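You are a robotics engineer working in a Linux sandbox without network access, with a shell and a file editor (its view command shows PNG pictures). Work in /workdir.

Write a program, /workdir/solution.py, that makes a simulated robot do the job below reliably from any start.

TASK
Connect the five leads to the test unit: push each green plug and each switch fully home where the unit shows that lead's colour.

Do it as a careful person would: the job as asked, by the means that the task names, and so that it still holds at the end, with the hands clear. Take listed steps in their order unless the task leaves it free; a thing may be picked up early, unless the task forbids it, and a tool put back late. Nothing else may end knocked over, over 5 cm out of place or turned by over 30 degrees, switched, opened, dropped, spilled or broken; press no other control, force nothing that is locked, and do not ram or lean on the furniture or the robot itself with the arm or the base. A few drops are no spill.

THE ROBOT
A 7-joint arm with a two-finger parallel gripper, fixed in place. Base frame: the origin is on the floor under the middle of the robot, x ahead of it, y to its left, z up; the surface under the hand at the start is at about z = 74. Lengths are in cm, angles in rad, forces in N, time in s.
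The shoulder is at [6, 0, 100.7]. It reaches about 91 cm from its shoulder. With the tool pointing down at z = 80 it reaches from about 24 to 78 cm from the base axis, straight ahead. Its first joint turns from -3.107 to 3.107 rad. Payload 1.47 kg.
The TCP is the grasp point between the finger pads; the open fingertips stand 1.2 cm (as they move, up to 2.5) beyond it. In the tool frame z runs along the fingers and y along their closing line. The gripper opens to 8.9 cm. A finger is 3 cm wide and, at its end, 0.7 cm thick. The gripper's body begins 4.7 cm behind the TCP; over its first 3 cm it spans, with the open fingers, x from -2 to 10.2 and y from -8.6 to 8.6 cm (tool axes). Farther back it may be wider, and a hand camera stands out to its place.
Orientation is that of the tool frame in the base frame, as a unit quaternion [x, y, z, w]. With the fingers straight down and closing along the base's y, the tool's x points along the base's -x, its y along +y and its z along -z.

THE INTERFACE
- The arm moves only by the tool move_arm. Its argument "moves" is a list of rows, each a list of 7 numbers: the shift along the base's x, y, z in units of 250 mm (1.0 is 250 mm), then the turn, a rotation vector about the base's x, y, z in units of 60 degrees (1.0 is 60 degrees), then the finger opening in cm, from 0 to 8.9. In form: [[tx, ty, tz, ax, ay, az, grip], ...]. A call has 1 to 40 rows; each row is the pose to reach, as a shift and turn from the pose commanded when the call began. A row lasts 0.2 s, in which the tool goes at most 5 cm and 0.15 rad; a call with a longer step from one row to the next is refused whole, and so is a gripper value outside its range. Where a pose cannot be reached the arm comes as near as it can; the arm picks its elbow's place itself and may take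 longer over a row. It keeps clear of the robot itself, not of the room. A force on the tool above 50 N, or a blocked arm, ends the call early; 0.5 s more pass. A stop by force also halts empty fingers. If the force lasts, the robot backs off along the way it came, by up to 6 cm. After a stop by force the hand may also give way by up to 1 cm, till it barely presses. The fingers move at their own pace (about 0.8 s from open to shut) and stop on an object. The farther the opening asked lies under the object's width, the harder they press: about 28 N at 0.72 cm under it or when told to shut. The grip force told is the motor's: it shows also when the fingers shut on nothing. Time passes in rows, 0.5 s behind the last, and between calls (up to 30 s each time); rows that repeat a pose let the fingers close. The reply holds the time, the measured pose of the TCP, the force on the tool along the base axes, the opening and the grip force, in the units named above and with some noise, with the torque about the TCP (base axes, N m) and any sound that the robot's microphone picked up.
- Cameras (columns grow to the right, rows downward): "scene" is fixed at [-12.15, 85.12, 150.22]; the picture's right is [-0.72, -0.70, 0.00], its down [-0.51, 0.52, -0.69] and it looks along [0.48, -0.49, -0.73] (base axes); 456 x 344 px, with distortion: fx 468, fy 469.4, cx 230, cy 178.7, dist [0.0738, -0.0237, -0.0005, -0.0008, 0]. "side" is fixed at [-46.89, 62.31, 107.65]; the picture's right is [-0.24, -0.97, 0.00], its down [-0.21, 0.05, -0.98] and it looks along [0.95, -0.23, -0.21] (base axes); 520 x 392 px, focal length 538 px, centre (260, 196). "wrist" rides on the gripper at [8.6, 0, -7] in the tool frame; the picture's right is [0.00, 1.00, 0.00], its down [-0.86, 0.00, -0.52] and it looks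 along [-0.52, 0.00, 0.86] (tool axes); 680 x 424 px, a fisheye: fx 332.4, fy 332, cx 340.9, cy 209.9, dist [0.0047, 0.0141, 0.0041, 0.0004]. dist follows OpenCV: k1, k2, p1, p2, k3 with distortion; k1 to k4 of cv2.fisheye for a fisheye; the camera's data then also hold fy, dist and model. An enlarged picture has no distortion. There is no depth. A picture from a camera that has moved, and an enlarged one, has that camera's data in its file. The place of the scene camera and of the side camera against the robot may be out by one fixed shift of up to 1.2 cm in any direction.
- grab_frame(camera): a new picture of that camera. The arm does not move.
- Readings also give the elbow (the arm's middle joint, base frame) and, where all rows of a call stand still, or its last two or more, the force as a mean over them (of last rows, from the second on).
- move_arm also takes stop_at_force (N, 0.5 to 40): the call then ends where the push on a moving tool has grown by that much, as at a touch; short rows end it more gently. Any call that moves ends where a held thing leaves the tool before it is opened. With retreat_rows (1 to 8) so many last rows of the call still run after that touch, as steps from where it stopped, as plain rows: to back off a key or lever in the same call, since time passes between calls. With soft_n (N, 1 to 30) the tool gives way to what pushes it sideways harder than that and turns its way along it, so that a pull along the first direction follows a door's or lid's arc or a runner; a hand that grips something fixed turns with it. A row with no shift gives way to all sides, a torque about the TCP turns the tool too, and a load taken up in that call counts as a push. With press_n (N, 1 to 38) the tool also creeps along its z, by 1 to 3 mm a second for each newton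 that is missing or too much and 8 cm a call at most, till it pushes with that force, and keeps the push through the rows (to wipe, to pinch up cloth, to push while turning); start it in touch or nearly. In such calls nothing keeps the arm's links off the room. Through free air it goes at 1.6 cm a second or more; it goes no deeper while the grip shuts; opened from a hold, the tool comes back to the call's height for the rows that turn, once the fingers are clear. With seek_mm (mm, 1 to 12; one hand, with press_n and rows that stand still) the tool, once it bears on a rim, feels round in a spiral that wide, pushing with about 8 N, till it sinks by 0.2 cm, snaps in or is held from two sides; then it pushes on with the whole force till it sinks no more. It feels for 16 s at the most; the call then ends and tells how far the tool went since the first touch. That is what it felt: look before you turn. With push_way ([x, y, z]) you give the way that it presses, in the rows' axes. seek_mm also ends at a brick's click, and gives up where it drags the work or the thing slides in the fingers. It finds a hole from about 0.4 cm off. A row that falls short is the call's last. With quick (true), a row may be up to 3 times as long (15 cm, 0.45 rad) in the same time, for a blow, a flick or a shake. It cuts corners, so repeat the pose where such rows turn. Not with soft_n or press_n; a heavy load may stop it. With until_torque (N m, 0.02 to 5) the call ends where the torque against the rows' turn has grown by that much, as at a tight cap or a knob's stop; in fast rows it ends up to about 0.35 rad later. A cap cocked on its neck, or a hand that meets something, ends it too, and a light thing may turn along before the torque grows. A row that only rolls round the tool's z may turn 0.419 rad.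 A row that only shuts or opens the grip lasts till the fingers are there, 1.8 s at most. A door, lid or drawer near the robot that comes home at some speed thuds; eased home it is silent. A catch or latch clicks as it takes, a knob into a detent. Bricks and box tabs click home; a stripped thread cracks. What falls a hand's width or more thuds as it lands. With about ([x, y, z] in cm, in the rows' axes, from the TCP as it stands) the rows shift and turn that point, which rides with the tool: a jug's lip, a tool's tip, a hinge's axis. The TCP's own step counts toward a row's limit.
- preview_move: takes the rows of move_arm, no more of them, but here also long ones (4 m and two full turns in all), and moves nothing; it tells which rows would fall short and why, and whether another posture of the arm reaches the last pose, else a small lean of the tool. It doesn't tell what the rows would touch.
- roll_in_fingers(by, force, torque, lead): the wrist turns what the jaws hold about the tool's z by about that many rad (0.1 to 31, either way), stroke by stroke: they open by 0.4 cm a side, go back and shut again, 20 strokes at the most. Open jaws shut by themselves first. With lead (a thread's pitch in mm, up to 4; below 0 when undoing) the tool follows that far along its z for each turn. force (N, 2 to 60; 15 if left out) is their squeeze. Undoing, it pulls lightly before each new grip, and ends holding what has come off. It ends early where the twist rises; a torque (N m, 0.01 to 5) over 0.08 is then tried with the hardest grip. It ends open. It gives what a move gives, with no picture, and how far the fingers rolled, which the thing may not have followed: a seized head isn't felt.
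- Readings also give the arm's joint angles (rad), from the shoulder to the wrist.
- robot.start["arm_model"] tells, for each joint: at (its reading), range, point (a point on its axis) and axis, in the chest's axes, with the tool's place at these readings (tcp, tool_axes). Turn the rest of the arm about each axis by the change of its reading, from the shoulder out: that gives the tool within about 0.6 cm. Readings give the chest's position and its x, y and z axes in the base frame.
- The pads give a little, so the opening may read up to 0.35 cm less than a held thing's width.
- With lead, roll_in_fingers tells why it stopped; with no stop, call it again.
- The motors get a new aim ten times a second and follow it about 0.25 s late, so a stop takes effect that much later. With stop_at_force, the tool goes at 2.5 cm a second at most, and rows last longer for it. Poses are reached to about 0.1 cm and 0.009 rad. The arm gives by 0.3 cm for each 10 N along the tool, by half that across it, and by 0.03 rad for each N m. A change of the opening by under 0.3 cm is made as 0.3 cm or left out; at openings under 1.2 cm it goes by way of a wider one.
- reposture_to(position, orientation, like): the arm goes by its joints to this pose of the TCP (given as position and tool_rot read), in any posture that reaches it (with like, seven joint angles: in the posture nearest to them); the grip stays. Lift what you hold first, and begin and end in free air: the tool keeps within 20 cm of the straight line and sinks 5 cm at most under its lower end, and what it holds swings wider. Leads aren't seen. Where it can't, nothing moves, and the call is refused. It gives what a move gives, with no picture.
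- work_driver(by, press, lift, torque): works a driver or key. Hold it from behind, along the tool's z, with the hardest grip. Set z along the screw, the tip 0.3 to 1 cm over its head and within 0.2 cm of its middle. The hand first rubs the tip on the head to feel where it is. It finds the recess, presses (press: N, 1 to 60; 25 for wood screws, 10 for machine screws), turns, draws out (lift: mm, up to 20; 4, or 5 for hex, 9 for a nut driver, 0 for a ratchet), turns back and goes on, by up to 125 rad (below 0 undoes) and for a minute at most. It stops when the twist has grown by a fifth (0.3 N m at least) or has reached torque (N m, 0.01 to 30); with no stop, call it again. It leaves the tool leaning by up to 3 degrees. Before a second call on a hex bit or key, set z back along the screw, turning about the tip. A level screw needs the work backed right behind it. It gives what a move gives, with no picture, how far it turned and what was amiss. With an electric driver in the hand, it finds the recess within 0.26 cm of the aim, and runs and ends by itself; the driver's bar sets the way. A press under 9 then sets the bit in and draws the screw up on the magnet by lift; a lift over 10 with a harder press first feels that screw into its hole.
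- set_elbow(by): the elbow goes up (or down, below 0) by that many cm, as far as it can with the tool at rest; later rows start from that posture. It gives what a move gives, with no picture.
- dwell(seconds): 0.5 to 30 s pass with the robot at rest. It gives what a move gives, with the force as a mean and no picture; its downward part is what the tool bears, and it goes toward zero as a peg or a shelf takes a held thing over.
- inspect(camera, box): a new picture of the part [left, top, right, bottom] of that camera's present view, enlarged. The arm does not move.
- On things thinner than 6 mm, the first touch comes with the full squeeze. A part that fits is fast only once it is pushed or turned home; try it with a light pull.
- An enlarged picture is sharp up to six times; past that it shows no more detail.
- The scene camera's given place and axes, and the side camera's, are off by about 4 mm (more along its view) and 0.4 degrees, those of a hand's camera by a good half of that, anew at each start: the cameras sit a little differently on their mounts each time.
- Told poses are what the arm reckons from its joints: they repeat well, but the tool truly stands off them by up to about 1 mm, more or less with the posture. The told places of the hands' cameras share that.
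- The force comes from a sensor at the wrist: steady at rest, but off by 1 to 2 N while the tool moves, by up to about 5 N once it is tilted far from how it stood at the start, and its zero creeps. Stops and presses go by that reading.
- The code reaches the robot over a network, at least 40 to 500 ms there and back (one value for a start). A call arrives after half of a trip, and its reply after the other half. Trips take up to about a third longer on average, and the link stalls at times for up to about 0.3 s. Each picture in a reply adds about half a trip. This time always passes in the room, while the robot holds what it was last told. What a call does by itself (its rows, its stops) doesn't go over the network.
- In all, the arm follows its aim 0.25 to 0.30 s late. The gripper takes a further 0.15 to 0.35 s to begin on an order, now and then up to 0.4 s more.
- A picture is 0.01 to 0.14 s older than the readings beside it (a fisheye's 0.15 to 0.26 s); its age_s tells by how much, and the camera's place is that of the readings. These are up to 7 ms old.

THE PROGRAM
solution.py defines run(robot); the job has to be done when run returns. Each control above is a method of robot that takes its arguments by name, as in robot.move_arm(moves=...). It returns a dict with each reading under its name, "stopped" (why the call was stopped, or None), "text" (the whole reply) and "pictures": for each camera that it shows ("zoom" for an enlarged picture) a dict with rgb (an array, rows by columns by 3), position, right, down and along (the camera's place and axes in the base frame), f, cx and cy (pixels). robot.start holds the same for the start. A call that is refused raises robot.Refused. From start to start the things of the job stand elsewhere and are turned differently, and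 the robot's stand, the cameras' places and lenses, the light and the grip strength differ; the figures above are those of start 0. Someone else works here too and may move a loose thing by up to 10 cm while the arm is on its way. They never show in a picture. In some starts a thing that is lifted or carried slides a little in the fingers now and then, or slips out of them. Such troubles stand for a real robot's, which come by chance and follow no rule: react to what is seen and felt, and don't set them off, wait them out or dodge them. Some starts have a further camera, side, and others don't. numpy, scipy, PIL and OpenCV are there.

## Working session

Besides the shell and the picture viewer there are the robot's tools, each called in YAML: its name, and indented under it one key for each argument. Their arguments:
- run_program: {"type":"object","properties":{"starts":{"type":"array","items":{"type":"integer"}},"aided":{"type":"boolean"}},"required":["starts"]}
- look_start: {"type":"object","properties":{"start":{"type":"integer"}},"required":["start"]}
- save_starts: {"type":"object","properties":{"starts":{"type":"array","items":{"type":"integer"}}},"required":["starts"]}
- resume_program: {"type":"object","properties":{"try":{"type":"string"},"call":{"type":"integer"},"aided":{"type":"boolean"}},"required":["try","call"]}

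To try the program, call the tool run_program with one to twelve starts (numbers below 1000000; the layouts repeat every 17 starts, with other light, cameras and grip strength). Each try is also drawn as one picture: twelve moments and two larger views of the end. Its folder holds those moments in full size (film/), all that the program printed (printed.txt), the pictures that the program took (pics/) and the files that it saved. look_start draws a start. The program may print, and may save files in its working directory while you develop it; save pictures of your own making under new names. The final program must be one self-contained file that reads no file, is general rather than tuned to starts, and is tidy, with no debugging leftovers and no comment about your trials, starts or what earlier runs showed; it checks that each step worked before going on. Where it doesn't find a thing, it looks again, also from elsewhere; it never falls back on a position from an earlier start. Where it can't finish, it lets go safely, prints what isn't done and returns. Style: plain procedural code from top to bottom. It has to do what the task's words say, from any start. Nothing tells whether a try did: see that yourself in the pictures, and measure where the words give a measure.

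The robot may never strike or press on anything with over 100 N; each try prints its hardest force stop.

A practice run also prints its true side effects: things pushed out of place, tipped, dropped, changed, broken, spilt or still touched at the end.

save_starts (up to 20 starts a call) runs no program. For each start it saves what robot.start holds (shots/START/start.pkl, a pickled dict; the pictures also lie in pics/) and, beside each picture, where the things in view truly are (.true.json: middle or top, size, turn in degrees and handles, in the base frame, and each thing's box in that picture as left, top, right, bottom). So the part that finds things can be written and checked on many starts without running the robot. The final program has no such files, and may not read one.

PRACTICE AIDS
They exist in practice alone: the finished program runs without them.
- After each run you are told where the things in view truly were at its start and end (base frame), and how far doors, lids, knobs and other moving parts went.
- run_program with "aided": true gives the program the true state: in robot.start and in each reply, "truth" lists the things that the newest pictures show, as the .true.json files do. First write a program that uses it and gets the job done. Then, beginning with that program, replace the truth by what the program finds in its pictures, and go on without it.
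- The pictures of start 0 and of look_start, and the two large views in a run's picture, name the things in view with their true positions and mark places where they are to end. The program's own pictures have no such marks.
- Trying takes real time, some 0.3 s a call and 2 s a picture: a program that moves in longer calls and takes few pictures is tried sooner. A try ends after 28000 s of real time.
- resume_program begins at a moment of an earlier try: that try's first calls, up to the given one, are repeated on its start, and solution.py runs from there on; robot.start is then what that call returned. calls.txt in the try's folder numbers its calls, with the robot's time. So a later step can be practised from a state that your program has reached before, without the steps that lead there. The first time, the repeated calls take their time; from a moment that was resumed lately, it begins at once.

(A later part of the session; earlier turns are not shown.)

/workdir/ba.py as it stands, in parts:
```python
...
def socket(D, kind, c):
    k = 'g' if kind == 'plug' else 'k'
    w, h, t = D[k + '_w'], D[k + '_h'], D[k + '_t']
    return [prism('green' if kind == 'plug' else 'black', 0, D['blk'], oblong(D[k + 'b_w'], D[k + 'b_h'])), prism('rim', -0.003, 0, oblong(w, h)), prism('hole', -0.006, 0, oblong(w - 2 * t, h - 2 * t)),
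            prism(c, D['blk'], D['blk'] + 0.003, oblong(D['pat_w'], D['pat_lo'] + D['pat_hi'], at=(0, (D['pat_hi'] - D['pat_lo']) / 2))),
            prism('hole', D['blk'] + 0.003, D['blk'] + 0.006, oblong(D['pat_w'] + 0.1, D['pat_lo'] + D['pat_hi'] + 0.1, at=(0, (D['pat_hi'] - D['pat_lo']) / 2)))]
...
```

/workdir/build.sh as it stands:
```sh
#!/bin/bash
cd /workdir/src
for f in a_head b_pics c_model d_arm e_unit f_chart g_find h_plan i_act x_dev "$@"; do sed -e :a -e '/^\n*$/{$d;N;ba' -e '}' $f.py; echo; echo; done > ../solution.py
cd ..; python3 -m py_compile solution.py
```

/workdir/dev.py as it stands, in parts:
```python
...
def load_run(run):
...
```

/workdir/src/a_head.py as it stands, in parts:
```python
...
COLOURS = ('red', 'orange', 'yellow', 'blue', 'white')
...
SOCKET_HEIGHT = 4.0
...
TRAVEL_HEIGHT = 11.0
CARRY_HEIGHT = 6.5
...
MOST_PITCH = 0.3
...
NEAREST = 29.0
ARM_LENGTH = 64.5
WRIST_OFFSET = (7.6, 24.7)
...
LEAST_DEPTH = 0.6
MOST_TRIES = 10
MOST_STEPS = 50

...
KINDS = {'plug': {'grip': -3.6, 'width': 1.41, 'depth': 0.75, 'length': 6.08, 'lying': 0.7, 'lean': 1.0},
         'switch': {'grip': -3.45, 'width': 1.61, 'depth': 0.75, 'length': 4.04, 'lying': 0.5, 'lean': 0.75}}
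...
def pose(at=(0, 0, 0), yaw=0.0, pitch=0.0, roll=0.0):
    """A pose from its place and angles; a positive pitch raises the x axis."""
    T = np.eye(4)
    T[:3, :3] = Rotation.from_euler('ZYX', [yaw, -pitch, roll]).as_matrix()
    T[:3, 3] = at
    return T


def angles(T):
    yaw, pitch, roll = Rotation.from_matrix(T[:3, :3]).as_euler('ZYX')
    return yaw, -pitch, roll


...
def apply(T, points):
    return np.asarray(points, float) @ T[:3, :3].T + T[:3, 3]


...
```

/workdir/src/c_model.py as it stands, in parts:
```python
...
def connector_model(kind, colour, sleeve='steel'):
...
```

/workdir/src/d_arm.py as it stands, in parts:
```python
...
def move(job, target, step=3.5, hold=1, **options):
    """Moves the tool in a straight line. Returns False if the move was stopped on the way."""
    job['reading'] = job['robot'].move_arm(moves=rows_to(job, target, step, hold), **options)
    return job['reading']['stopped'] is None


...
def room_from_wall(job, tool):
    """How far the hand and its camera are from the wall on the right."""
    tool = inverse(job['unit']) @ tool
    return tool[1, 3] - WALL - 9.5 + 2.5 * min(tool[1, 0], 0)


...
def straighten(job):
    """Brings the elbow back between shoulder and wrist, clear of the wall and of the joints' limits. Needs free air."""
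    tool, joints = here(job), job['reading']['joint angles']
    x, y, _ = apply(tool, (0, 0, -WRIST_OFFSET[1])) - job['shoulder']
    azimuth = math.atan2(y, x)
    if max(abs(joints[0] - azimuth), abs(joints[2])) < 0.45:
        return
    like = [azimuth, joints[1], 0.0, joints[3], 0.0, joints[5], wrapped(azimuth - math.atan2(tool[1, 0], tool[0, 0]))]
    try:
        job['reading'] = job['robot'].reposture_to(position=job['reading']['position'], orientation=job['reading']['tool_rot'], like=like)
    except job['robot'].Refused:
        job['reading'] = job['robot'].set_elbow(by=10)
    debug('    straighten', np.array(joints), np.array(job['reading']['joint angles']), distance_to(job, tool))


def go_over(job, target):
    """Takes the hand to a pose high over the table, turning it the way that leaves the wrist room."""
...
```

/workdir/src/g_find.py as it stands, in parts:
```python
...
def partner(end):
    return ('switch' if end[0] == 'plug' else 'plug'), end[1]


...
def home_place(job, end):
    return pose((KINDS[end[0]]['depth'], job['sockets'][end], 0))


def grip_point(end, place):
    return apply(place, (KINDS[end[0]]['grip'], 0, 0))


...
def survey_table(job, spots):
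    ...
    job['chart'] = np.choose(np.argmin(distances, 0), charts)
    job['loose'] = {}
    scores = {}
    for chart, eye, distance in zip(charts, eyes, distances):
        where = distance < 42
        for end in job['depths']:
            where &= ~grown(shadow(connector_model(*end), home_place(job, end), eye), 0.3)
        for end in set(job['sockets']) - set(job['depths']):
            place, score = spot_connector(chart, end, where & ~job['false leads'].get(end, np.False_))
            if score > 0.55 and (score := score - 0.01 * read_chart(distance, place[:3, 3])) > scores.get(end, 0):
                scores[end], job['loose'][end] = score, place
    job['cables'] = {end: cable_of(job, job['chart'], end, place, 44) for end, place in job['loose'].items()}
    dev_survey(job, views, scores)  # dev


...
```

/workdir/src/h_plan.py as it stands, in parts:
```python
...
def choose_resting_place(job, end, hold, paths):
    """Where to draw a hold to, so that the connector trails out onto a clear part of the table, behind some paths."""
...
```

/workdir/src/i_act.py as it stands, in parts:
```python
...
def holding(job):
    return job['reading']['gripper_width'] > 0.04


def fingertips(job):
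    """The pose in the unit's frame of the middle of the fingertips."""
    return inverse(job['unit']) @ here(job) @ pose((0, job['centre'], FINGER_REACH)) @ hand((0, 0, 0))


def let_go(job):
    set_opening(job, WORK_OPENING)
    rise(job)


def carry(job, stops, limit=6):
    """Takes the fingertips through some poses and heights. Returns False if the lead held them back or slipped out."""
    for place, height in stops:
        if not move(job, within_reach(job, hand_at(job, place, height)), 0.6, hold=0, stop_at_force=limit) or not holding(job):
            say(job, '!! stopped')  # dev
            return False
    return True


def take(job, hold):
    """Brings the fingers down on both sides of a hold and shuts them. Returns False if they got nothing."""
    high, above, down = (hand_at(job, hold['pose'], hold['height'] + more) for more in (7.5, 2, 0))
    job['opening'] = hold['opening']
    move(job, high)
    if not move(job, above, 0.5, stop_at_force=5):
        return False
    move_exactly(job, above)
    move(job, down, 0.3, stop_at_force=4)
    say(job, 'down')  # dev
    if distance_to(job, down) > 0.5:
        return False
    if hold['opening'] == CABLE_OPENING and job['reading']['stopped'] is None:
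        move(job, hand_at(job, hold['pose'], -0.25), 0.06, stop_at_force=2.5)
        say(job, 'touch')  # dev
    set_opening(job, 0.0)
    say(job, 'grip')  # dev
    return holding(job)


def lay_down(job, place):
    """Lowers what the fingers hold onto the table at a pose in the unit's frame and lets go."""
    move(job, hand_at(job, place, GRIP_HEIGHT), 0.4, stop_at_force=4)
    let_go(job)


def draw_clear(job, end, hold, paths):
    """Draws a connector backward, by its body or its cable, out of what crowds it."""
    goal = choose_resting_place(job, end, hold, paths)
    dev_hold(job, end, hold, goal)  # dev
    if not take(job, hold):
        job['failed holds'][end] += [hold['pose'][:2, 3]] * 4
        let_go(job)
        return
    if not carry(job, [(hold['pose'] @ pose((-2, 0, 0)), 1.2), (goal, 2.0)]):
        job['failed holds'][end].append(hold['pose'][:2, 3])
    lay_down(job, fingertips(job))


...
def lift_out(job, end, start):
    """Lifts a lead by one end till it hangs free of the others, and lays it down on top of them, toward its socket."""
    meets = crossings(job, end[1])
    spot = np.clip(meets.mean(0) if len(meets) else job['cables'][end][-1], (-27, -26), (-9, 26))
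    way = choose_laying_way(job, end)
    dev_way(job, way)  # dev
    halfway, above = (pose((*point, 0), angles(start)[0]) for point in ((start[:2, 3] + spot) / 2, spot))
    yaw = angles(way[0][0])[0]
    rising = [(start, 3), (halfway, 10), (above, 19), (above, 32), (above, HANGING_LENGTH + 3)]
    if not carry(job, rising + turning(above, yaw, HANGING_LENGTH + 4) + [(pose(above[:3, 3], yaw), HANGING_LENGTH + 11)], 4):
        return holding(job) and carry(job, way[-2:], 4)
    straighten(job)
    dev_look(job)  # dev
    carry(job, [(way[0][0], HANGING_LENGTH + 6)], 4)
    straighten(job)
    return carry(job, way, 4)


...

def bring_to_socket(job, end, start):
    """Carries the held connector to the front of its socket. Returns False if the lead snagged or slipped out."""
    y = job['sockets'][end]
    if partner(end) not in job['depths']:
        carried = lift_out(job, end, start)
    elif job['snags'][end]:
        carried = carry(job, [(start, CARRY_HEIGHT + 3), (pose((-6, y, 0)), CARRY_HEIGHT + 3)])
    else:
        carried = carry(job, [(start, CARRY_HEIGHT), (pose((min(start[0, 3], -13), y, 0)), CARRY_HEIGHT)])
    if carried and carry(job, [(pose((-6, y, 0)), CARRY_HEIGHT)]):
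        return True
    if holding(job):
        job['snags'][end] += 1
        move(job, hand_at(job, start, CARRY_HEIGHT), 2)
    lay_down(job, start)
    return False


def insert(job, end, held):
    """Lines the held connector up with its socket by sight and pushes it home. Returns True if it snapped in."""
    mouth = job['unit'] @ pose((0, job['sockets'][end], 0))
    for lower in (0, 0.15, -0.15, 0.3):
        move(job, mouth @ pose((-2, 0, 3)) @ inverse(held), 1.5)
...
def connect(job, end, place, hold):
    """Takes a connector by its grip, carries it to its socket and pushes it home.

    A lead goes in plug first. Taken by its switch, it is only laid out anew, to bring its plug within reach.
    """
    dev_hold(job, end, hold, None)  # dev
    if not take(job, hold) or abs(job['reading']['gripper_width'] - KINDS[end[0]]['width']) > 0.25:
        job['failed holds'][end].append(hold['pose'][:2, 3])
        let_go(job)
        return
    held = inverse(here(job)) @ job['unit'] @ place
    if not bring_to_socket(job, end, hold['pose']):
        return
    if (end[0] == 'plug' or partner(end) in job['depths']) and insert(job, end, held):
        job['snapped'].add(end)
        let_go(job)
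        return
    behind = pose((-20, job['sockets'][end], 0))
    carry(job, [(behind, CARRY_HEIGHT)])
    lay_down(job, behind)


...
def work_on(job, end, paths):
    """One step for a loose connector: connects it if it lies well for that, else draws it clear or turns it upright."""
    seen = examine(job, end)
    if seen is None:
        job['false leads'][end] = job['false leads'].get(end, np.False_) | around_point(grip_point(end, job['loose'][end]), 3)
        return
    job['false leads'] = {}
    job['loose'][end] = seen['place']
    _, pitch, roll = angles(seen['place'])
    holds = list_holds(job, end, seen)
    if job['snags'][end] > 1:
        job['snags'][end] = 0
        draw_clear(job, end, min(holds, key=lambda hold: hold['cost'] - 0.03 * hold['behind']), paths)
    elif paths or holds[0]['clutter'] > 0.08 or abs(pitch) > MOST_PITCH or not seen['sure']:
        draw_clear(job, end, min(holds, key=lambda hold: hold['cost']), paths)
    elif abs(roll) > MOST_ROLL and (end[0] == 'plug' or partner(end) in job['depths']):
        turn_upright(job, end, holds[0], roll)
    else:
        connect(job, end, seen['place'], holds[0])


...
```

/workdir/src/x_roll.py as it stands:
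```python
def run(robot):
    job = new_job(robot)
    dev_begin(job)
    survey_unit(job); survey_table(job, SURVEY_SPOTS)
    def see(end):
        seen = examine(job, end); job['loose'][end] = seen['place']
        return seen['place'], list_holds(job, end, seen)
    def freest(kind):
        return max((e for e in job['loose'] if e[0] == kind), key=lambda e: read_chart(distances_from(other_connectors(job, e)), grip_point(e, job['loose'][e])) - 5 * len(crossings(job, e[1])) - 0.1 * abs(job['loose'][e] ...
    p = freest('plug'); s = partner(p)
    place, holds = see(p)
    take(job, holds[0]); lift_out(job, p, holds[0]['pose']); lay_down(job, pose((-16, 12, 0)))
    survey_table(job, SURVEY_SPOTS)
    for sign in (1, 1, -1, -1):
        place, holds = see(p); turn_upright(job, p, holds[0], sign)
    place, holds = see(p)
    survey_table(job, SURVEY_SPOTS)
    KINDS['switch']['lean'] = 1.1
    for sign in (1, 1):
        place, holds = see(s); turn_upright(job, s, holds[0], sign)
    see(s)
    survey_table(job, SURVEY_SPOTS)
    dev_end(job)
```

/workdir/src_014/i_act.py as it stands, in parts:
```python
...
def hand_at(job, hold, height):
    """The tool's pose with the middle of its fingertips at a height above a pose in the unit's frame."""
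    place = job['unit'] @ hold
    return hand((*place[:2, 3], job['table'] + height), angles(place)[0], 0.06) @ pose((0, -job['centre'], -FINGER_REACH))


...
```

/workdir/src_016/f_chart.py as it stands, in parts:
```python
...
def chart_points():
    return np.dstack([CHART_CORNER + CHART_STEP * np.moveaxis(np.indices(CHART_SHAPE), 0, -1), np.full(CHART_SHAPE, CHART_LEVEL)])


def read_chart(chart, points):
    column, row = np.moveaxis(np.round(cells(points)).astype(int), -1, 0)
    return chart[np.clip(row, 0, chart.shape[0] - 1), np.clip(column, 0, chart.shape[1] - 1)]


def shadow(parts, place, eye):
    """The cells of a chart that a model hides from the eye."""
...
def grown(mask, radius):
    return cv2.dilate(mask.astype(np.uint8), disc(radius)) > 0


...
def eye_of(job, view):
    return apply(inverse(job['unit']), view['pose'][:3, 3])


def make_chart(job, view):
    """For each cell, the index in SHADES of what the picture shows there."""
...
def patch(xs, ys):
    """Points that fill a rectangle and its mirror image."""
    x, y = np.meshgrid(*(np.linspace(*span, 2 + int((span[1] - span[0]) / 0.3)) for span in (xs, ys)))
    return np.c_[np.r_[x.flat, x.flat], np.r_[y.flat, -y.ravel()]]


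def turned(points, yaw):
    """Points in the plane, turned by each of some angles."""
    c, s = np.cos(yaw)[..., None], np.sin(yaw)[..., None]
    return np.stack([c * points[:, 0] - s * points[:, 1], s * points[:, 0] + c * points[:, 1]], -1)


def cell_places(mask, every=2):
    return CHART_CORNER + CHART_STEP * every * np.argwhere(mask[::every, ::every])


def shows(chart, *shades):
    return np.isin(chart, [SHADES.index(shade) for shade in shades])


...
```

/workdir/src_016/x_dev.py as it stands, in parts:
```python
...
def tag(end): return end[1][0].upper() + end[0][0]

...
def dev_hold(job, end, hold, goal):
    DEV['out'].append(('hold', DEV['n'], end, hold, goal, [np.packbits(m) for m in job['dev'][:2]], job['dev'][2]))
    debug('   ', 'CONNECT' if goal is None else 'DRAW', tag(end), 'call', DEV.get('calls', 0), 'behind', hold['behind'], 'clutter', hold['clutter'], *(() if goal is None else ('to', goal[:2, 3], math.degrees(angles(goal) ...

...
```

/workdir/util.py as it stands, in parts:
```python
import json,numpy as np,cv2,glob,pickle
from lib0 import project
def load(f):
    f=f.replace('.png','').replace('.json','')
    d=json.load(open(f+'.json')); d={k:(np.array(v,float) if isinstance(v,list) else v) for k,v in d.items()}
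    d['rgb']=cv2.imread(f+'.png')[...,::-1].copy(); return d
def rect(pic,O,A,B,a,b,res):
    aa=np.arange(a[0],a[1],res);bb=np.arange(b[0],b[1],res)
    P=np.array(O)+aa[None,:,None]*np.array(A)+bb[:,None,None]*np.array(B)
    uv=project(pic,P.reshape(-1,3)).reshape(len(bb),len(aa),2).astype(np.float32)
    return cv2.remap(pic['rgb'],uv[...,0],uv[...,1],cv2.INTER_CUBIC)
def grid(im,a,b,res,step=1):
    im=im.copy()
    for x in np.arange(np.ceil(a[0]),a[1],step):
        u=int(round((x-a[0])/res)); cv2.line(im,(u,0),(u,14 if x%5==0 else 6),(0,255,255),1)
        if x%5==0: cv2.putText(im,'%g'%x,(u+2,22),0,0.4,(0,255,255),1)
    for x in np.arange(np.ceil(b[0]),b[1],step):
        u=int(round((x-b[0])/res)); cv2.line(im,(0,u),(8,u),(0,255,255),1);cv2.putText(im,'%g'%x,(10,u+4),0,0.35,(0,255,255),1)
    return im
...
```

View /workdir/tmp/b.png

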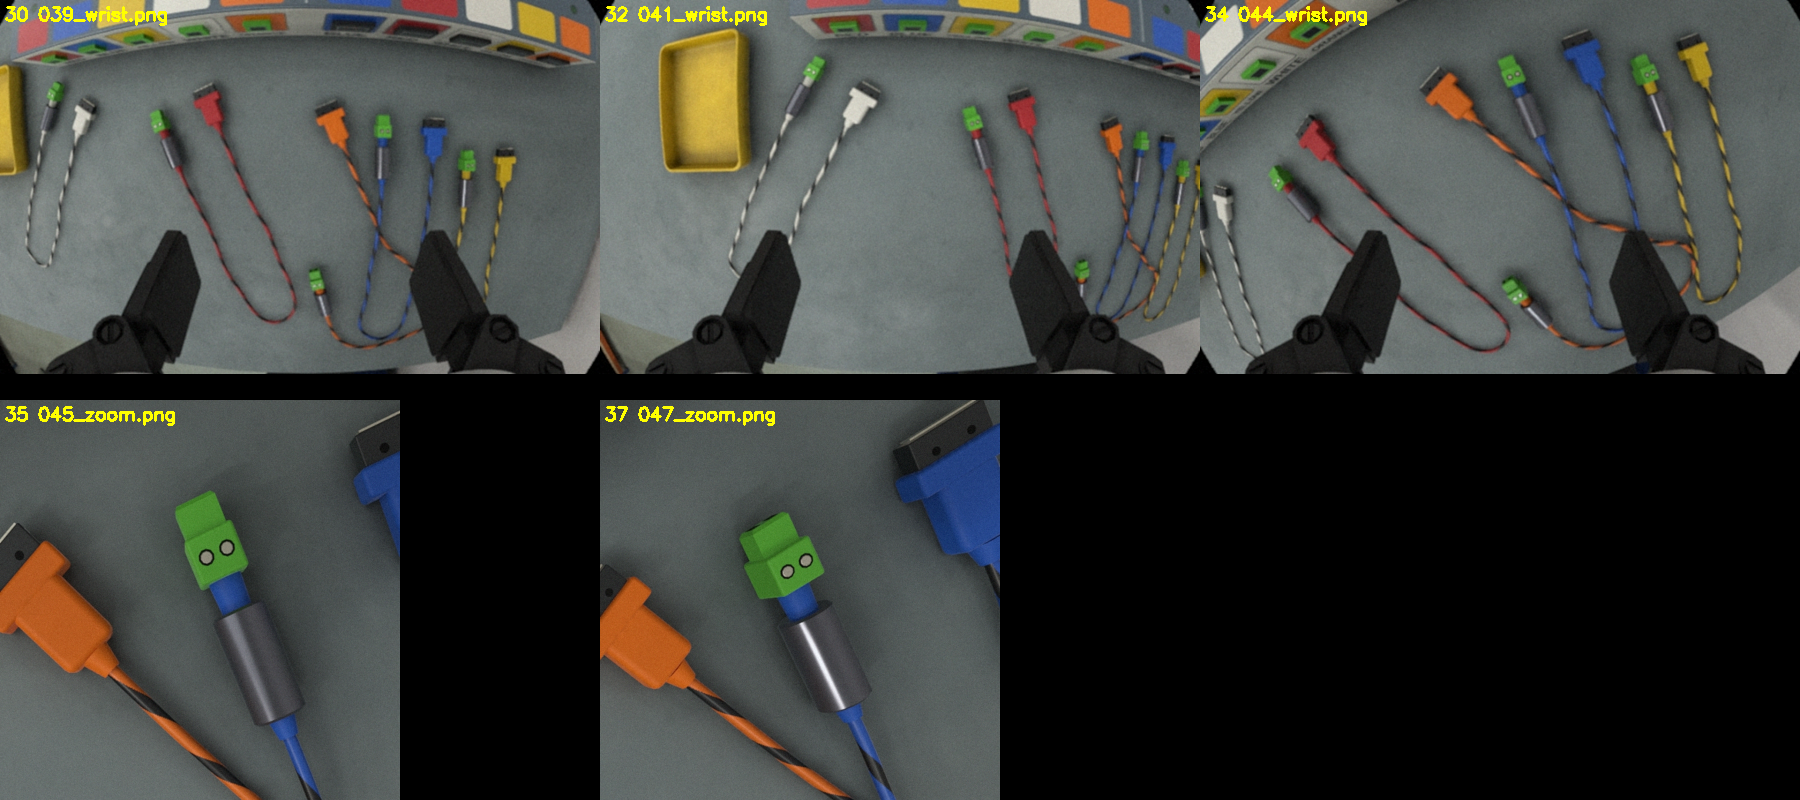

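View /workdir/tmp/a.png

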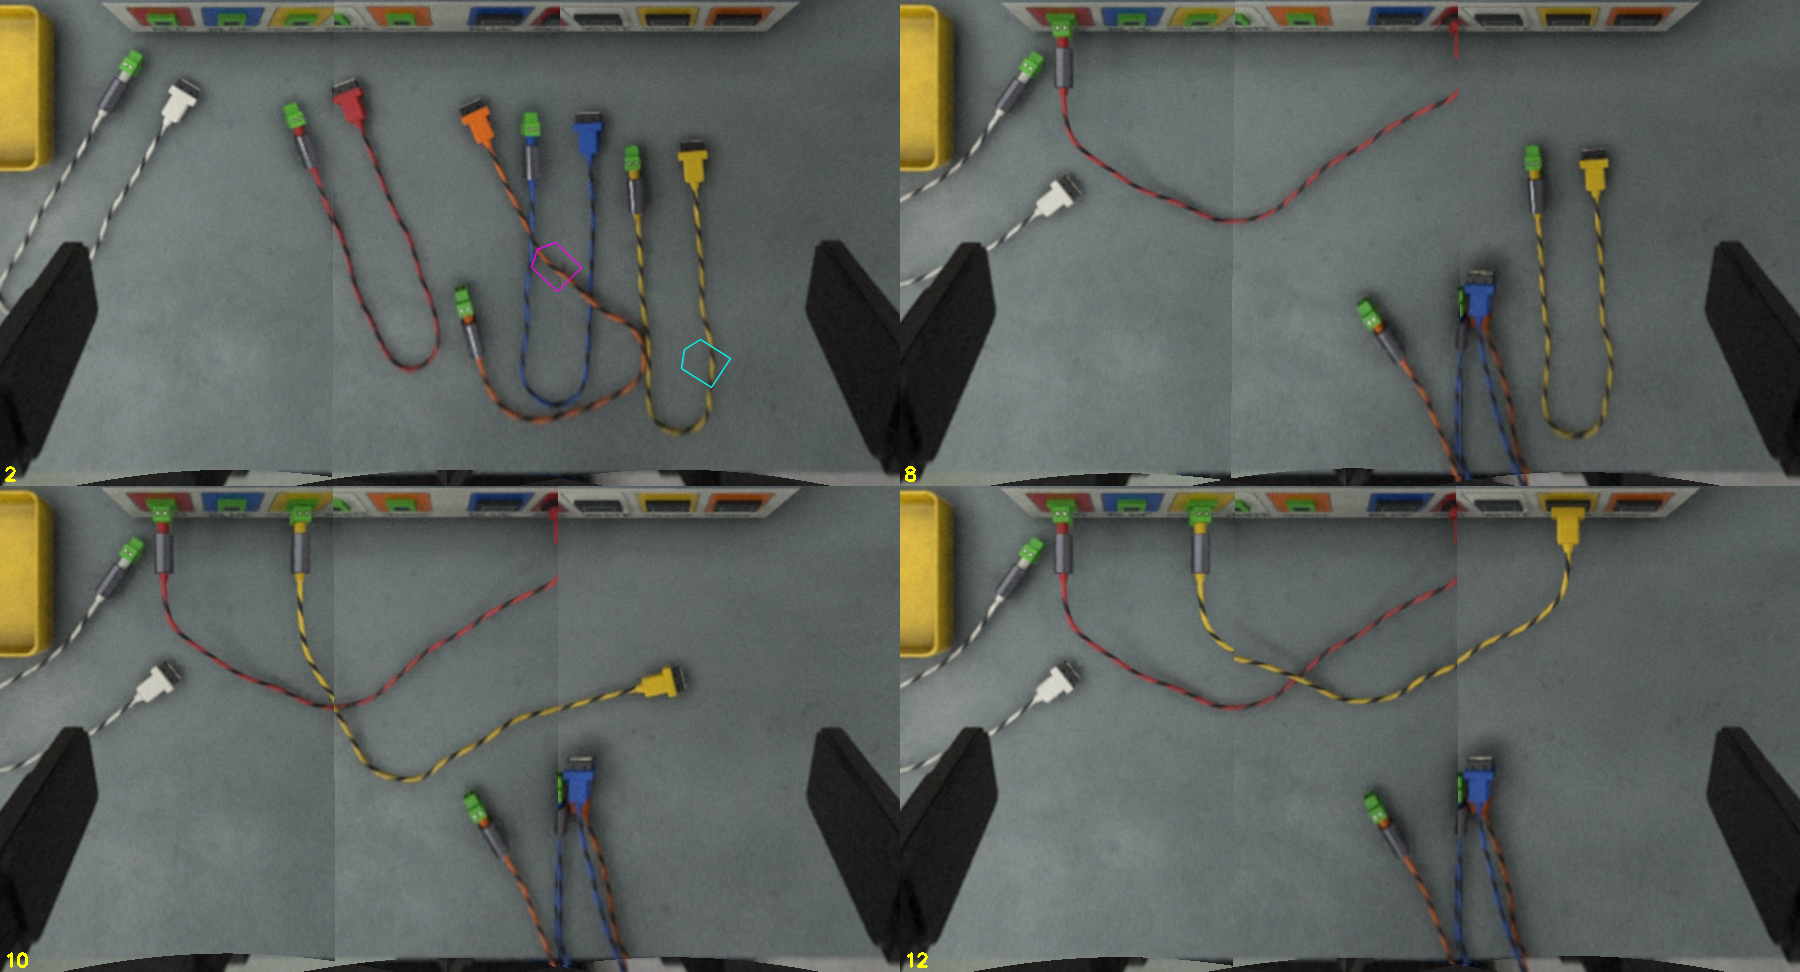

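```bash
cd /workdir && awk '/^#7 /,/^#8 /' runs/019_start52/log.txt | grep -v "seat\|loose" | cut -c1-330; sed -n 186,196p runs/019_start52/calls.txt; cat runs/01[69]_*/log.txt | grep "^    down" | python3 -c "
import sys,re,collections
c=collections.Counter()
for l in sys.stdin:
    z=float(re.findall(r'-?\d+\.?\d*',l)[3]); c[round(z,1)]+=1
print(sorted(c.items()))"; cat runs/01[69]_*/log.txt | grep "^    grip" | awk '{print $NF}' | sort -n | uniq -c | tr '\n' ' '
```

```text
#7 call 146 t 298 in:  | lost: []
    order rbyow 2.04
    straighten [ 0.07 -0.57 -0.66  2.84 -0.18  0.78 -1.42] [-0.4  -0.47 -0.14  2.84  0.21  0.78 -1.72] 0.04
   Rp score 0.96 share 0.96 [-25.08   1.46  -3.33] [56.9   0.2   0.43]
    CONNECT Rp call 150 behind 3.6 clutter 0.06
    down 320.7 [-25.14   1.37  -0.7 ] F [0.5, 0.3, 1.0] w 2.56 8: the force on the tool changed by as m
    grip 323.1 [-25.15   1.37  -0.7 ] F [0.3, 0.2, 0.0] w 1.32 
    LIFT (-14 -7 138°) (-20 3 109°) (-20 14 80°) (-18 19 66°) (-15 24 52°)
    held 1.0 [-0.02 -0.07 -0.08] [0.31 0.37 0.71]
    push (-0.30|0 0 0) (-0.14|-0 -0 0) (-0.05|-3 -1 2) (0.08|-5 -1 2) (0.12|-8 -1 2) (0.15|-11 -1 3) (0.24|-13 -2 3) (0.27|-15 -1 3) (0.34|-19 -2 4) (0.78|-15 -0 3) (0.96|-16 -0 4 S) (0.99|-21 -1 7)
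    !! 193 stopped in row 2: the held thing left the tool; the commanded pose is now the measured one
#8 call 201 t 428 in: Rp 0.83 | lost: []
186 408.4 s move_arm
187 409.5 s move_arm
188 410.7 s move_arm
189 411.9 s move_arm
190 413.1 s move_arm
191 414.4 s move_arm
192 415.5 s move_arm
193 416.7 s move_arm
194 419.0 s move_arm
195 420.2 s move_arm
196 422.2 s move_arm
[(-1.3, 1), (-1.2, 74), (-1.1, 312), (-1.0, 31), (-0.9, 2), (-0.8, 2), (-0.7, 8), (-0.6, 2), (-0.5, 1), (6.2, 1), (6.3, 6), (6.4, 3), (28.0, 1), (29.7, 1), (32.9, 1), (34.9, 1), (36.8, 1), (39.0, 1)]
      8 0.0       2 0.23       2 0.24       1 0.27       2 0.28       3 0.29       3 0.3       2 0.32       1 0.53       1 0.59       1 0.68       1 1.32      30 1.39      76 1.4      69 1.41       6 1.43       7 1.44      10 1.45       9 1.58      39 1.59     113 1.6      38 1.61       2 1.68       1 1.72       1 2.4       1 2.42       1 2.44 
```

```bash
cd /workdir && cat > ed.py <<'E'
import re
def sub(f,a,b):
    s=open('src/'+f+'.py').read(); assert s.count(a)==1,(f,a,s.count(a)); open('src/'+f+'.py','w').write(s.replace(a,b))
def cut(f,name,new=''):
    s=open('src/'+f+'.py').read(); m=re.search(r'^def %s\(.*?(?=^def |\Z)'%name,s,re.S|re.M); assert m,name
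    open('src/'+f+'.py','w').write(s[:m.start()]+(new.strip('\n')+'\n\n\n' if new else '')+s[m.end():])
E
cp -r src src_019; python3 - <<'E'
from ed import *
sub('a_head','ARM_LENGTH = 64.5','ARM_LENGTH = 62.5')
cut('d_arm','within_reach','''
def wrist_from_shoulder(job, tool):
    return apply(tool, (0, 0, -WRIST_OFFSET[1])) - job['shoulder']


def within_reach(job, tool):
    """A pose of the downward tool, moved off the wall, toward the shoulder or away from the base as far as needed."""
    tool = pose(job['unit'][:3, 1] * max(-room_from_wall(job, tool), 0)) @ tool
    *out, up = wrist_from_shoulder(job, tool)
    farthest = WRIST_OFFSET[0] + math.sqrt(ARM_LENGTH ** 2 - up ** 2)
    place = tool[:2, 3] - np.array(out) * max(1 - farthest / np.linalg.norm(out), 0)
    return pose((*(place * max(1, NEAREST / np.linalg.norm(place)) - tool[:2, 3]), 0)) @ tool
''')
sub('d_arm',"""    x, y, _ = apply(tool, (0, 0, -WRIST_OFFSET[1])) - job['shoulder']
""","""    x, y, _ = wrist_from_shoulder(job, tool)
""")
sub('d_arm',"abs(joints[2])) < 0.45:","abs(joints[2])) < 0.45 and joints[3] > 0.5:")
sub('d_arm',"like = [azimuth, joints[1], 0.0, joints[3], 0.0,","like = [azimuth, min(joints[1], 0.3), 0.0, max(joints[3], 1.0), 0.0,")
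sub('d_arm',"Brings the elbow back between shoulder and wrist,","Brings the elbow back up between shoulder and wrist,")
sub('i_act',"""    job['opening'] = hold['opening']
    move(job, high)
""","""    job['opening'] = hold['opening']
    go_over(job, hand_at(job, hold['pose'], TRAVEL_HEIGHT + 2))
    move(job, high)
""")
sub('i_act',"def carry(job, stops, limit=6):","def carry(job, stops):")
sub('i_act',"stop_at_force=limit)","stop_at_force=MOST_PULL)")
sub('a_head',"MOST_TRIES = 10\n","MOST_PULL = 3.5\nMOST_TRIES = 10\n")
s=open('src/i_act.py').read()
import re
s=re.sub(r"(carry\(job, .*?), 4\)",r"\1)",s) if False else s
s=s.replace("], 4)","])").replace("way[-2:], 4)","way[-2:])").replace("carry(job, way, 4)","carry(job, way)")
open('src/i_act.py','w').write(s)
cut('i_act','draw_clear','''
def draw_clear(job, end, holds, paths):
    """Draws a connector backward, by its body or its cable, out of what crowds it.

    One that has snagged before is taken farther back and raised, so that it slips out nose down.
    """
    snagged = job['snags'][end] > 1
    hold = min(holds, key=lambda hold: hold['cost'] + 0.04 * snagged * abs(hold['behind'] - 11))
    goal = choose_resting_place(job, end, hold, paths)
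    dev_hold(job, end, hold, goal)  # dev
    if not take(job, hold):
        job['failed holds'][end] += [hold['pose'][:2, 3]] * 4
        let_go(job)
        return
    first, last = (7, 7) if snagged else (0.8, 1.6)
    if carry(job, [(hold['pose'] @ pose((-2, 0, 0)), hold['height'] + first), (goal, hold['height'] + last)]):
        job['snags'][end] = 0
    else:
        job['snags'][end] += 2
        job['failed holds'][end].append(hold['pose'][:2, 3])
    lay_down(job, fingertips(job))
''')
cut('i_act','bring_to_socket','''
def bring_to_socket(job, end, start):
    """Carries the held connector to the front of its socket. Returns False if the lead snagged or slipped out.

    A lead's second end goes by a high arc, which lifts its cable off whatever that lies on.
    """
    y, yaw = job['sockets'][end], angles(start)[0]
    if partner(end) not in job['depths']:
        carried = lift_out(job, end, start)
    elif job['snags'][end]:
        carried = carry(job, [(start, CARRY_HEIGHT + 3), (pose((-6, y, 0)), CARRY_HEIGHT + 3)])
    else:
        peak = np.array([-14, (2 * y + job['sockets'][partner(end)]) / 3, 0])
        carried = carry(job, [(start, 3), (pose((start[:3, 3] + peak) / 2, 0.8 * yaw), 14), (pose(peak, 0.5 * yaw), 28), (pose((-8, y, 0)), 15)])
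    if carried and carry(job, [(pose((-6, y, 0)), CARRY_HEIGHT)]):
        return True
    if holding(job):
        job['snags'][end] += 1
        move(job, hand_at(job, start, CARRY_HEIGHT), 2)
        lay_down(job, start)
    return False
''')
sub('i_act',"""    if not take(job, hold) or abs(job['reading']['gripper_width'] - KINDS[end[0]]['width']) > 0.25:
        job['failed holds'][end].append(hold['pose'][:2, 3])
""","""    taken = take(job, hold) and abs(job['reading']['gripper_width'] - KINDS[end[0]]['width']) < 0.25
    if not taken or fingertips(job)[2, 3] + SOCKET_HEIGHT > hold['height'] + 0.25:
        job['failed holds'][end] += [hold['pose'][:2, 3]] * 2
""")
sub('i_act',"""    if job['snags'][end] > 1:
        job['snags'][end] = 0
        draw_clear(job, end, min(holds, key=lambda hold: hold['cost'] - 0.03 * hold['behind']), paths)
    elif paths or holds[0]['clutter'] > 0.08 or abs(pitch) > MOST_PITCH or not seen['sure']:
        draw_clear(job, end, min(holds, key=lambda hold: hold['cost']), paths)
""","""    if paths or job['snags'][end] > 1 or holds[0]['clutter'] > 0.08 or abs(pitch) > MOST_PITCH or not seen['sure']:
        draw_clear(job, end, holds, paths)
""")
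cut('f_chart','spot_connector','''
def likeness(chart, end, seeds, anchor, yaws):
    """How much a chart looks like a connector (0 to 1) that has its anchor at each of some seeds, at each of some yaws."""
    lead = shows(chart, end[1])
    if end[0] == 'plug':
        core = shows(chart, 'green')
        marks = [(core, patch((-0.9, -0.2), (0.1, 0.35)), 1), (core, patch((-1.75, -1.0), (0.45, 0.5)), 0.5),
                 (lead, patch((-2.55, -2.15), (0.05, 0.25)), 2), (lead, patch((-6.1, -5.7), (0.0, 0.15)), 1.5),
                 (shows(chart, 'white', 'dark', 'table'), patch((-5.1, -3.1), (0.1, 0.4)), 0.5)]
        beside = patch((0.4, 0.5), (0.1, 0.4))
    else:
        core = lead
        marks = [(shows(chart, 'dark'), patch((-0.6, -0.25), (0.15, 0.8)), 1), (lead, patch((-1.35, -1.0), (0.6, 1.05)), 1.5),
                 (lead, patch((-3.2, -1.2), (0.15, 0.65)), 2), (lead, patch((-4.1, -3.5), (0.0, 0.12)), 0.5)]
        beside = np.vstack([patch((-4.6, -2.2), (1.3, 1.4)), patch((-5.2, -4.0), (0.7, 0.9)), patch((-0.4, -0.1), (0.2, 1.0))])

    def share(mask, points):
        return read_chart(mask, seeds[:, None, None] + turned(points - (anchor, 0), yaws)).mean(-1)

    score = np.average([share(mask, points) for mask, points, _ in marks], 0, [weight for _, _, weight in marks])
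    return score - 0.6 * share(core, beside)


def spot_connector(chart, end, where):
    """The pose in the unit's frame at which a chart looks most like a connector, and how much.

    All plugs have the same green head, so one that suits another lead's colour better is marked down.
    """
    kind, colour = end
    core, anchor = (shows(chart, 'green'), -0.9) if kind == 'plug' else (shows(chart, colour), -1.9)
    seeds = cell_places((cv2.blur(core.astype(np.float32), (9, 9)) > 0.55) & where)
    if not len(seeds):
        return None, 0.0
    yaws = np.arange(48) * 2 * np.pi / 48
    score = likeness(chart, end, seeds, anchor, yaws)
    if kind == 'plug':
        rivals = np.max([likeness(chart, (kind, other), seeds, anchor, yaws).max(1) for other in COLOURS if other != colour], 0)
        near = np.linalg.norm(seeds[:, None] - seeds, axis=2) < 0.7
        score -= np.maximum((near * rivals).max(1) - (near * score.max(1)).max(1), 0)[:, None]
    seed, k = np.unravel_index(np.argmax(score), score.shape)
    return pose((*seeds[seed], KINDS[kind]['lying'] - SOCKET_HEIGHT), yaws[k]) @ pose((-anchor, 0, 0)), score[seed, k]
''')
E
grep -n "carry(" src/i_act.py | cut -c1-170; cat > t_s.py <<'E'
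exec(open('dev.py').read())
# compares old loose lists with the present spotting on saved surveys
for run in sys.argv[1:]:
    job,out=load_run(run)
    for o in out:
        if o[0]!='survey': continue
        views=o[2]; eyes=[eye_of(job,v) for v in views]; t=time.time(); sc={}; loose={}
        for v,eye in zip(views,eyes):
            chart=make_chart(job,v); distance=np.linalg.norm(chart_points()-eye,axis=-1)+1000*shows(chart,'unseen'); where=distance<42
            for end in o[4]: where&=~grown(shadow(connector_model(*end),home_place(job,end),eye),0.3)
            for end in set(job['sockets'])-set(o[4]):
                place,score=spot_connector(chart,end,where)
                if score>0.55 and (score:=score-0.01*read_chart(distance,place[:3,3]))>sc.get(end,0): sc[end],loose[end]=score,place
        d=[(tag(e),e in o[3] and grip_point(e,o[3][e])[:2].round(),e in loose and grip_point(e,loose[e])[:2].round()) for e in set(loose)|set(o[3]) if e not in loose or e not in o[3] or np.linalg.norm(loose[e][:2,3]-o[3][e][:2,3])>1]
        if d or o[1]==1: print(run[5:],o[1],d,round(time.time()-t,1))
E
for r in 60 57 52; do python3 t_s.py runs/019_start$r & done; wait; ./build.sh x_roll
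```

```text
21:def carry(job, stops):
71:    if carry(job, [(hold['pose'] @ pose((-2, 0, 0)), hold['height'] + first), (goal, hold['height'] + last)]):
88:    if carry(job, [(hold['pose']), (leaning, 4)]):
111:    if not carry(job, rising + turning(above, yaw, HANGING_LENGTH + 4) + [(pose(above[:3, 3], yaw), HANGING_LENGTH + 11)]):
112:        return holding(job) and carry(job, way[-2:])
115:    carry(job, [(way[0][0], HANGING_LENGTH + 6)])
117:    return carry(job, way)
172:        carried = carry(job, [(start, CARRY_HEIGHT + 3), (pose((-6, y, 0)), CARRY_HEIGHT + 3)])
175:        carried = carry(job, [(start, 3), (pose((start[:3, 3] + peak) / 2, 0.8 * yaw), 14), (pose(peak, 0.5 * yaw), 28), (pose((-8, y, 0)), 15)])
176:    if carried and carry(job, [(pose((-6, y, 0)), CARRY_HEIGHT)]):
224:    carry(job, [(behind, CARRY_HEIGHT)])
252:        carry(job, [(hold['pose']), (goal, 10), (goal, 3)])
019_start52 1 [] 5.3
019_start52 4 [('Op', array([-30.,  -1.]), array([-28.,  -5.]))] 5.0
019_start52 6 [('Op', array([-30.,  -1.]), array([-30.,  -1.]))] 3.6
019_start60 1 [] 7.1
019_start60 2 [('Op', array([-10.,  -6.]), array([-25.,  -2.]))] 6.0
019_start60 16 [('Bp', array([-28., -10.]), False)] 1.4
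019_start57 1 [] 5.2
019_start57 25 [('Op', array([-24.,   5.]), array([-28.,  10.]))] 0.9
```

run_program:
  starts: [2,3]

```text
start 2: the program crashed; ended at 153 s after 58 calls; force stops 0; side effects: pair orange plug is still touched; picture: runs/021_start2/film.png
truly, at the start (base frame, cm): white test lead middle [11.9, 48.7, 74.3]; white lead plug middle [21.4, 56.7, 74.7], turned -62.0 degrees; white lead switch middle [24.7, 52.8, 74.5], turned -62.0 degrees; red test lead middle [30.5, 46.6, 74.3]; red lead plug middle [33.0, 58.8, 74.7], turned -24.0 degrees; red lead switch middle [38.1, 57.8, 74.5], turned -24.0 degrees; orange test lead middle [33.1, 35.8, 74.3]; orange lead plug middle [37.5, 47.4, 74.7], turned -33.0 degrees; orange lead switch middle [42.3, 45.6, 74.5], turned -33.0 degrees; blue test lead middle [41.1, 27.0, 74.3]; blue lead plug middle [44.9, 38.8, 74.7], turned -30.0 degrees; blue lead switch middle [49.8, 37.3, 74.5], turned -30.0 degrees; yellow test lead middle [48.9, 19.1, 74.3]; yellow lead plug middle [53.7, 30.6, 74.7], turned -35.0 degrees; yellow lead switch middle [58.4, 28.7, 74.5], turned -35.0 degrees
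truly, at the end (base frame, cm): white test lead middle [11.9, 48.7, 74.3]; white lead plug middle [21.4, 56.7, 74.7], turned -62.0 degrees; white lead switch middle [24.7, 52.8, 74.5], turned -62.0 degrees; red test lead middle [30.6, 46.6, 74.3]; red lead plug middle [33.1, 58.9, 74.7], turned -24.0 degrees; red lead switch middle [38.1, 57.8, 74.5], turned -24.0 degrees; orange test lead middle [31.5, 31.4, 74.4]; orange lead plug middle [28.4, 50.6, 74.8], turned -29.0 degrees; orange lead switch middle [49.3, 21.6, 74.7], turned -101.0 degrees; blue test lead middle [41.1, 27.0, 74.3]; blue lead plug middle [44.9, 38.8, 74.7], turned -30.0 degrees; blue lead switch middle [49.8, 37.3, 74.5], turned -30.0 degrees; yellow test lead middle [48.9, 19.1, 74.3]; yellow lead plug middle [53.7, 30.6, 74.7], turned -35.0 degrees; yellow lead switch middle [58.4, 28.7, 74.5], turned -35.0 degrees; yellow tray middle [17.0, 77.1, 75.2], turned -45.0 degrees
Traceback (most recent call last):
  File "solution.py", line 1501, in run
    place, holds = see(p); turn_upright(job, p, holds[0], sign)
                           ~~~~~~~~~~~~^^^^^^^^^^^^^^^^^^^^^^^^
  File "solution.py", line 1188, in turn_upright
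    if carry(job, [(hold['pose']), (leaning, 4)]):
       ~~~~~^^^^^^^^^^^^^^^^^^^^^^^^^^^^^^^^^^^^^
  File "solution.py", line 1123, in carry
    for place, height in stops:
        ^^^^^^^^^^^^^
ValueError: too many values to unpack (expected 2)

start 3: the program crashed; ended at 159 s after 62 calls; force stops 0; side effects: pair orange plug is still touched; pair red is still touched; picture: runs/021_start3/film.png
truly, at the start (base frame, cm): white test lead middle [38.7, 19.7, 74.3]; white lead plug middle [48.7, 27.1, 74.7], turned -66.0 degrees; white lead switch middle [51.8, 22.9, 74.5], turned -66.0 degrees; red test lead middle [39.3, 11.8, 74.3]; red lead plug middle [50.7, 16.9, 74.7], turned -78.0 degrees; red lead switch middle [52.7, 12.2, 74.5], turned -78.0 degrees; orange test lead middle [42.3, 2.1, 74.3]; orange lead plug middle [54.5, 5.0, 74.7], turned -89.0 degrees; orange lead switch middle [55.7, 0.0, 74.5], turned -89.0 degrees; blue test lead middle [37.2, -6.7, 74.3]; blue lead plug middle [49.3, -3.8, 74.7], turned -88.0 degrees; blue lead switch middle [50.5, -8.7, 74.5], turned -88.0 degrees; yellow test lead middle [44.3, -26.8, 74.3]; yellow lead plug middle [55.0, -20.4, 74.7], turned -71.0 degrees; yellow lead switch middle [57.6, -24.8, 74.5], turned -71.0 degrees; yellow tray middle [56.5, 42.5, 75.2], turned -90.0 degrees
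truly, at the end (base frame, cm): white test lead middle [38.7, 19.7, 74.3]; white lead plug middle [48.7, 27.1, 74.7], turned -66.0 degrees; white lead switch middle [51.8, 22.9, 74.5], turned -66.0 degrees; red test lead middle [39.3, 11.7, 74.2]; red lead plug middle [50.4, 17.4, 74.9], turned -61.0 degrees; red lead switch middle [52.7, 12.2, 74.5], turned -78.0 degrees; orange test lead middle [32.3, 2.8, 74.4]; orange lead plug middle [45.8, 14.7, 74.7], turned -80.0 degrees; orange lead switch middle [37.1, -15.7, 74.5], turned -154.0 degrees; blue test lead middle [37.2, -6.7, 74.3]; blue lead plug middle [49.3, -3.8, 74.7], turned -88.0 degrees; blue lead switch middle [50.5, -8.7, 74.5], turned -88.0 degrees; yellow test lead middle [44.3, -26.8, 74.3]; yellow lead plug middle [55.0, -20.4, 74.7], turned -71.0 degrees; yellow lead switch middle [57.6, -24.8, 74.5], turned -71.0 degrees; yellow tray middle [56.5, 42.5, 75.2], turned -90.0 degrees
Traceback (most recent call last):
  File "solution.py", line 1501, in run
    place, holds = see(p); turn_upright(job, p, holds[0], sign)
                           ~~~~~~~~~~~~^^^^^^^^^^^^^^^^^^^^^^^^
  File "solution.py", line 1188, in turn_upright
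    if carry(job, [(hold['pose']), (leaning, 4)]):
       ~~~~~^^^^^^^^^^^^^^^^^^^^^^^^^^^^^^^^^^^^^
  File "solution.py", line 1123, in carry
    for place, height in stops:
        ^^^^^^^^^^^^^
ValueError: too many values to unpack (expected 2)
```

```bash
cd /workdir && sed -i "s/\[(hold\['pose'\]), /[(hold['pose'], 4), /" src/i_act.py && diff <(grep -o "carry(job.*" src_019/i_act.py) <(grep -o "carry(job.*" src/i_act.py) | cut -c1-150; sed -i 's/lay_down(job, pose((-16, 12, 0)))/lay_down(job, fingertips(job))/' src/x_roll.py; ./build.sh x_roll
```

```text
1,7c1,7
< carry(job, stops, limit=6):
< carry(job, [(hold['pose'] @ pose((-2, 0, 0)), 1.2), (goal, 2.0)]):
< carry(job, [(hold['pose'], 4), (leaning, 4)], 4):
< carry(job, rising + turning(above, yaw, HANGING_LENGTH + 4) + [(pose(above[:3, 3], yaw), HANGING_LENGTH + 11)], 4):
< carry(job, way[-2:], 4)
< carry(job, [(way[0][0], HANGING_LENGTH + 6)], 4)
< carry(job, way, 4)
---
> carry(job, stops):
> carry(job, [(hold['pose'] @ pose((-2, 0, 0)), hold['height'] + first), (goal, hold['height'] + last)]):
> carry(job, [(hold['pose'], 4), (leaning, 4)]):
> carry(job, rising + turning(above, yaw, HANGING_LENGTH + 4) + [(pose(above[:3, 3], yaw), HANGING_LENGTH + 11)]):
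> carry(job, way[-2:])
> carry(job, [(way[0][0], HANGING_LENGTH + 6)])
> carry(job, way)
9c9
< carry(job, [(start, CARRY_HEIGHT), (pose((min(start[0, 3], -13), y, 0)), CARRY_HEIGHT)])
---
> carry(job, [(start, 3), (pose((start[:3, 3] + peak) / 2, 0.8 * yaw), 14), (pose(peak, 0.5 * yaw), 28), (pose((-8, y, 0)), 15)])
12c12
< carry(job, [(hold['pose'], 4), (goal, 10), (goal, 3)], 4)
---
> carry(job, [(hold['pose'], 4), (goal, 10), (goal, 3)])
```

run_program:
  starts: [2,5]

```text
start 2: the program ran to its end; ended at 356 s after 178 calls; force stops 0; side effects: none; picture: runs/022_start2/film.png
truly, at the start (base frame, cm): white test lead middle [11.9, 48.7, 74.3]; white lead plug middle [21.4, 56.7, 74.7], turned -62.0 degrees; white lead switch middle [24.7, 52.8, 74.5], turned -62.0 degrees; red test lead middle [30.5, 46.6, 74.3]; red lead plug middle [33.0, 58.8, 74.7], turned -24.0 degrees; red lead switch middle [38.1, 57.8, 74.5], turned -24.0 degrees; orange test lead middle [33.1, 35.8, 74.3]; orange lead plug middle [37.5, 47.4, 74.7], turned -33.0 degrees; orange lead switch middle [42.3, 45.6, 74.5], turned -33.0 degrees; blue test lead middle [41.1, 27.0, 74.3]; blue lead plug middle [44.9, 38.8, 74.7], turned -30.0 degrees; blue lead switch middle [49.8, 37.3, 74.5], turned -30.0 degrees; yellow test lead middle [48.9, 19.1, 74.3]; yellow lead plug middle [53.7, 30.6, 74.7], turned -35.0 degrees; yellow lead switch middle [58.4, 28.7, 74.5], turned -35.0 degrees
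truly, at the end (base frame, cm): white test lead middle [11.9, 48.7, 74.3]; white lead plug middle [21.4, 56.7, 74.7], turned -62.0 degrees; white lead switch middle [24.7, 52.8, 74.5], turned -62.0 degrees; red test lead middle [29.9, 46.9, 74.3]; red lead plug middle [33.0, 58.8, 74.7], turned -26.0 degrees; red lead switch middle [38.0, 57.8, 74.5], turned -29.0 degrees; orange test lead middle [34.4, 27.2, 74.4]; orange lead plug middle [36.2, 44.2, 74.7], turned -22.0 degrees; orange lead switch middle [50.4, 20.7, 74.6], turned -102.0 degrees; blue test lead middle [41.3, 26.8, 74.3]; blue lead plug middle [46.6, 37.8, 74.7], turned -38.0 degrees; blue lead switch middle [49.8, 37.3, 74.5], turned -30.0 degrees; yellow test lead middle [48.8, 18.9, 74.3]; yellow lead plug middle [53.4, 30.2, 74.7], turned -33.0 degrees; yellow lead switch middle [58.4, 28.7, 74.5], turned -35.0 degrees; yellow tray middle [17.0, 77.1, 75.2], turned -45.0 degrees

start 5: the program ran to its end; ended at 347 s after 178 calls; force stops 0; side effects: none; picture: runs/022_start5/film.png
truly, at the start (base frame, cm): white test lead middle [19.2, 51.1, 74.3]; white lead plug middle [29.0, 58.7, 74.7], turned -64.0 degrees; white lead switch middle [32.2, 54.7, 74.5], turned -64.0 degrees; red test lead middle [31.8, 42.8, 74.3]; red lead plug middle [38.1, 53.5, 74.7], turned -42.0 degrees; red lead switch middle [42.5, 51.0, 74.5], turned -42.0 degrees; orange test lead middle [39.2, 37.6, 74.3]; orange lead plug middle [46.7, 47.6, 74.7], turned -49.0 degrees; orange lead switch middle [50.8, 44.5, 74.5], turned -49.0 degrees; blue test lead middle [47.1, 28.3, 74.3]; blue lead plug middle [52.9, 39.3, 74.7], turned -40.0 degrees; blue lead switch middle [57.5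, 36.9, 74.5], turned -40.0 degrees; yellow test lead middle [49.3, 14.3, 74.3]; yellow lead plug middle [53.7, 26.0, 74.7], turned -33.0 degrees; yellow lead switch middle [58.5, 24.2, 74.5], turned -33.0 degrees
truly, at the end (base frame, cm): white test lead middle [19.2, 51.1, 74.3]; white lead plug middle [29.0, 58.7, 74.7], turned -64.0 degrees; white lead switch middle [32.2, 54.7, 74.5], turned -64.0 degrees; red test lead middle [31.6, 42.8, 74.3]; red lead plug middle [37.8, 53.3, 74.7], turned -49.0 degrees; red lead switch middle [42.5, 51.0, 74.5], turned -42.0 degrees; orange test lead middle [38.4, 26.2, 74.4]; orange lead plug middle [41.0, 43.9, 74.7], turned -24.0 degrees; orange lead switch middle [53.3, 16.3, 74.9], turned -116.0 degrees; blue test lead middle [47.1, 28.3, 74.3]; blue lead plug middle [52.9, 39.3, 74.7], turned -40.0 degrees; blue lead switch middle [57.5, 36.9, 74.5], turned -40.0 degrees; yellow test lead middle [49.3, 14.3, 74.3]; yellow lead plug middle [53.7, 26.0, 74.7], turned -33.0 degrees; yellow lead switch middle [58.5, 24.2, 74.5], turned -33.0 degrees; yellow tray middle [20.5, 73.5, 75.2], turned -45.0 degrees
```

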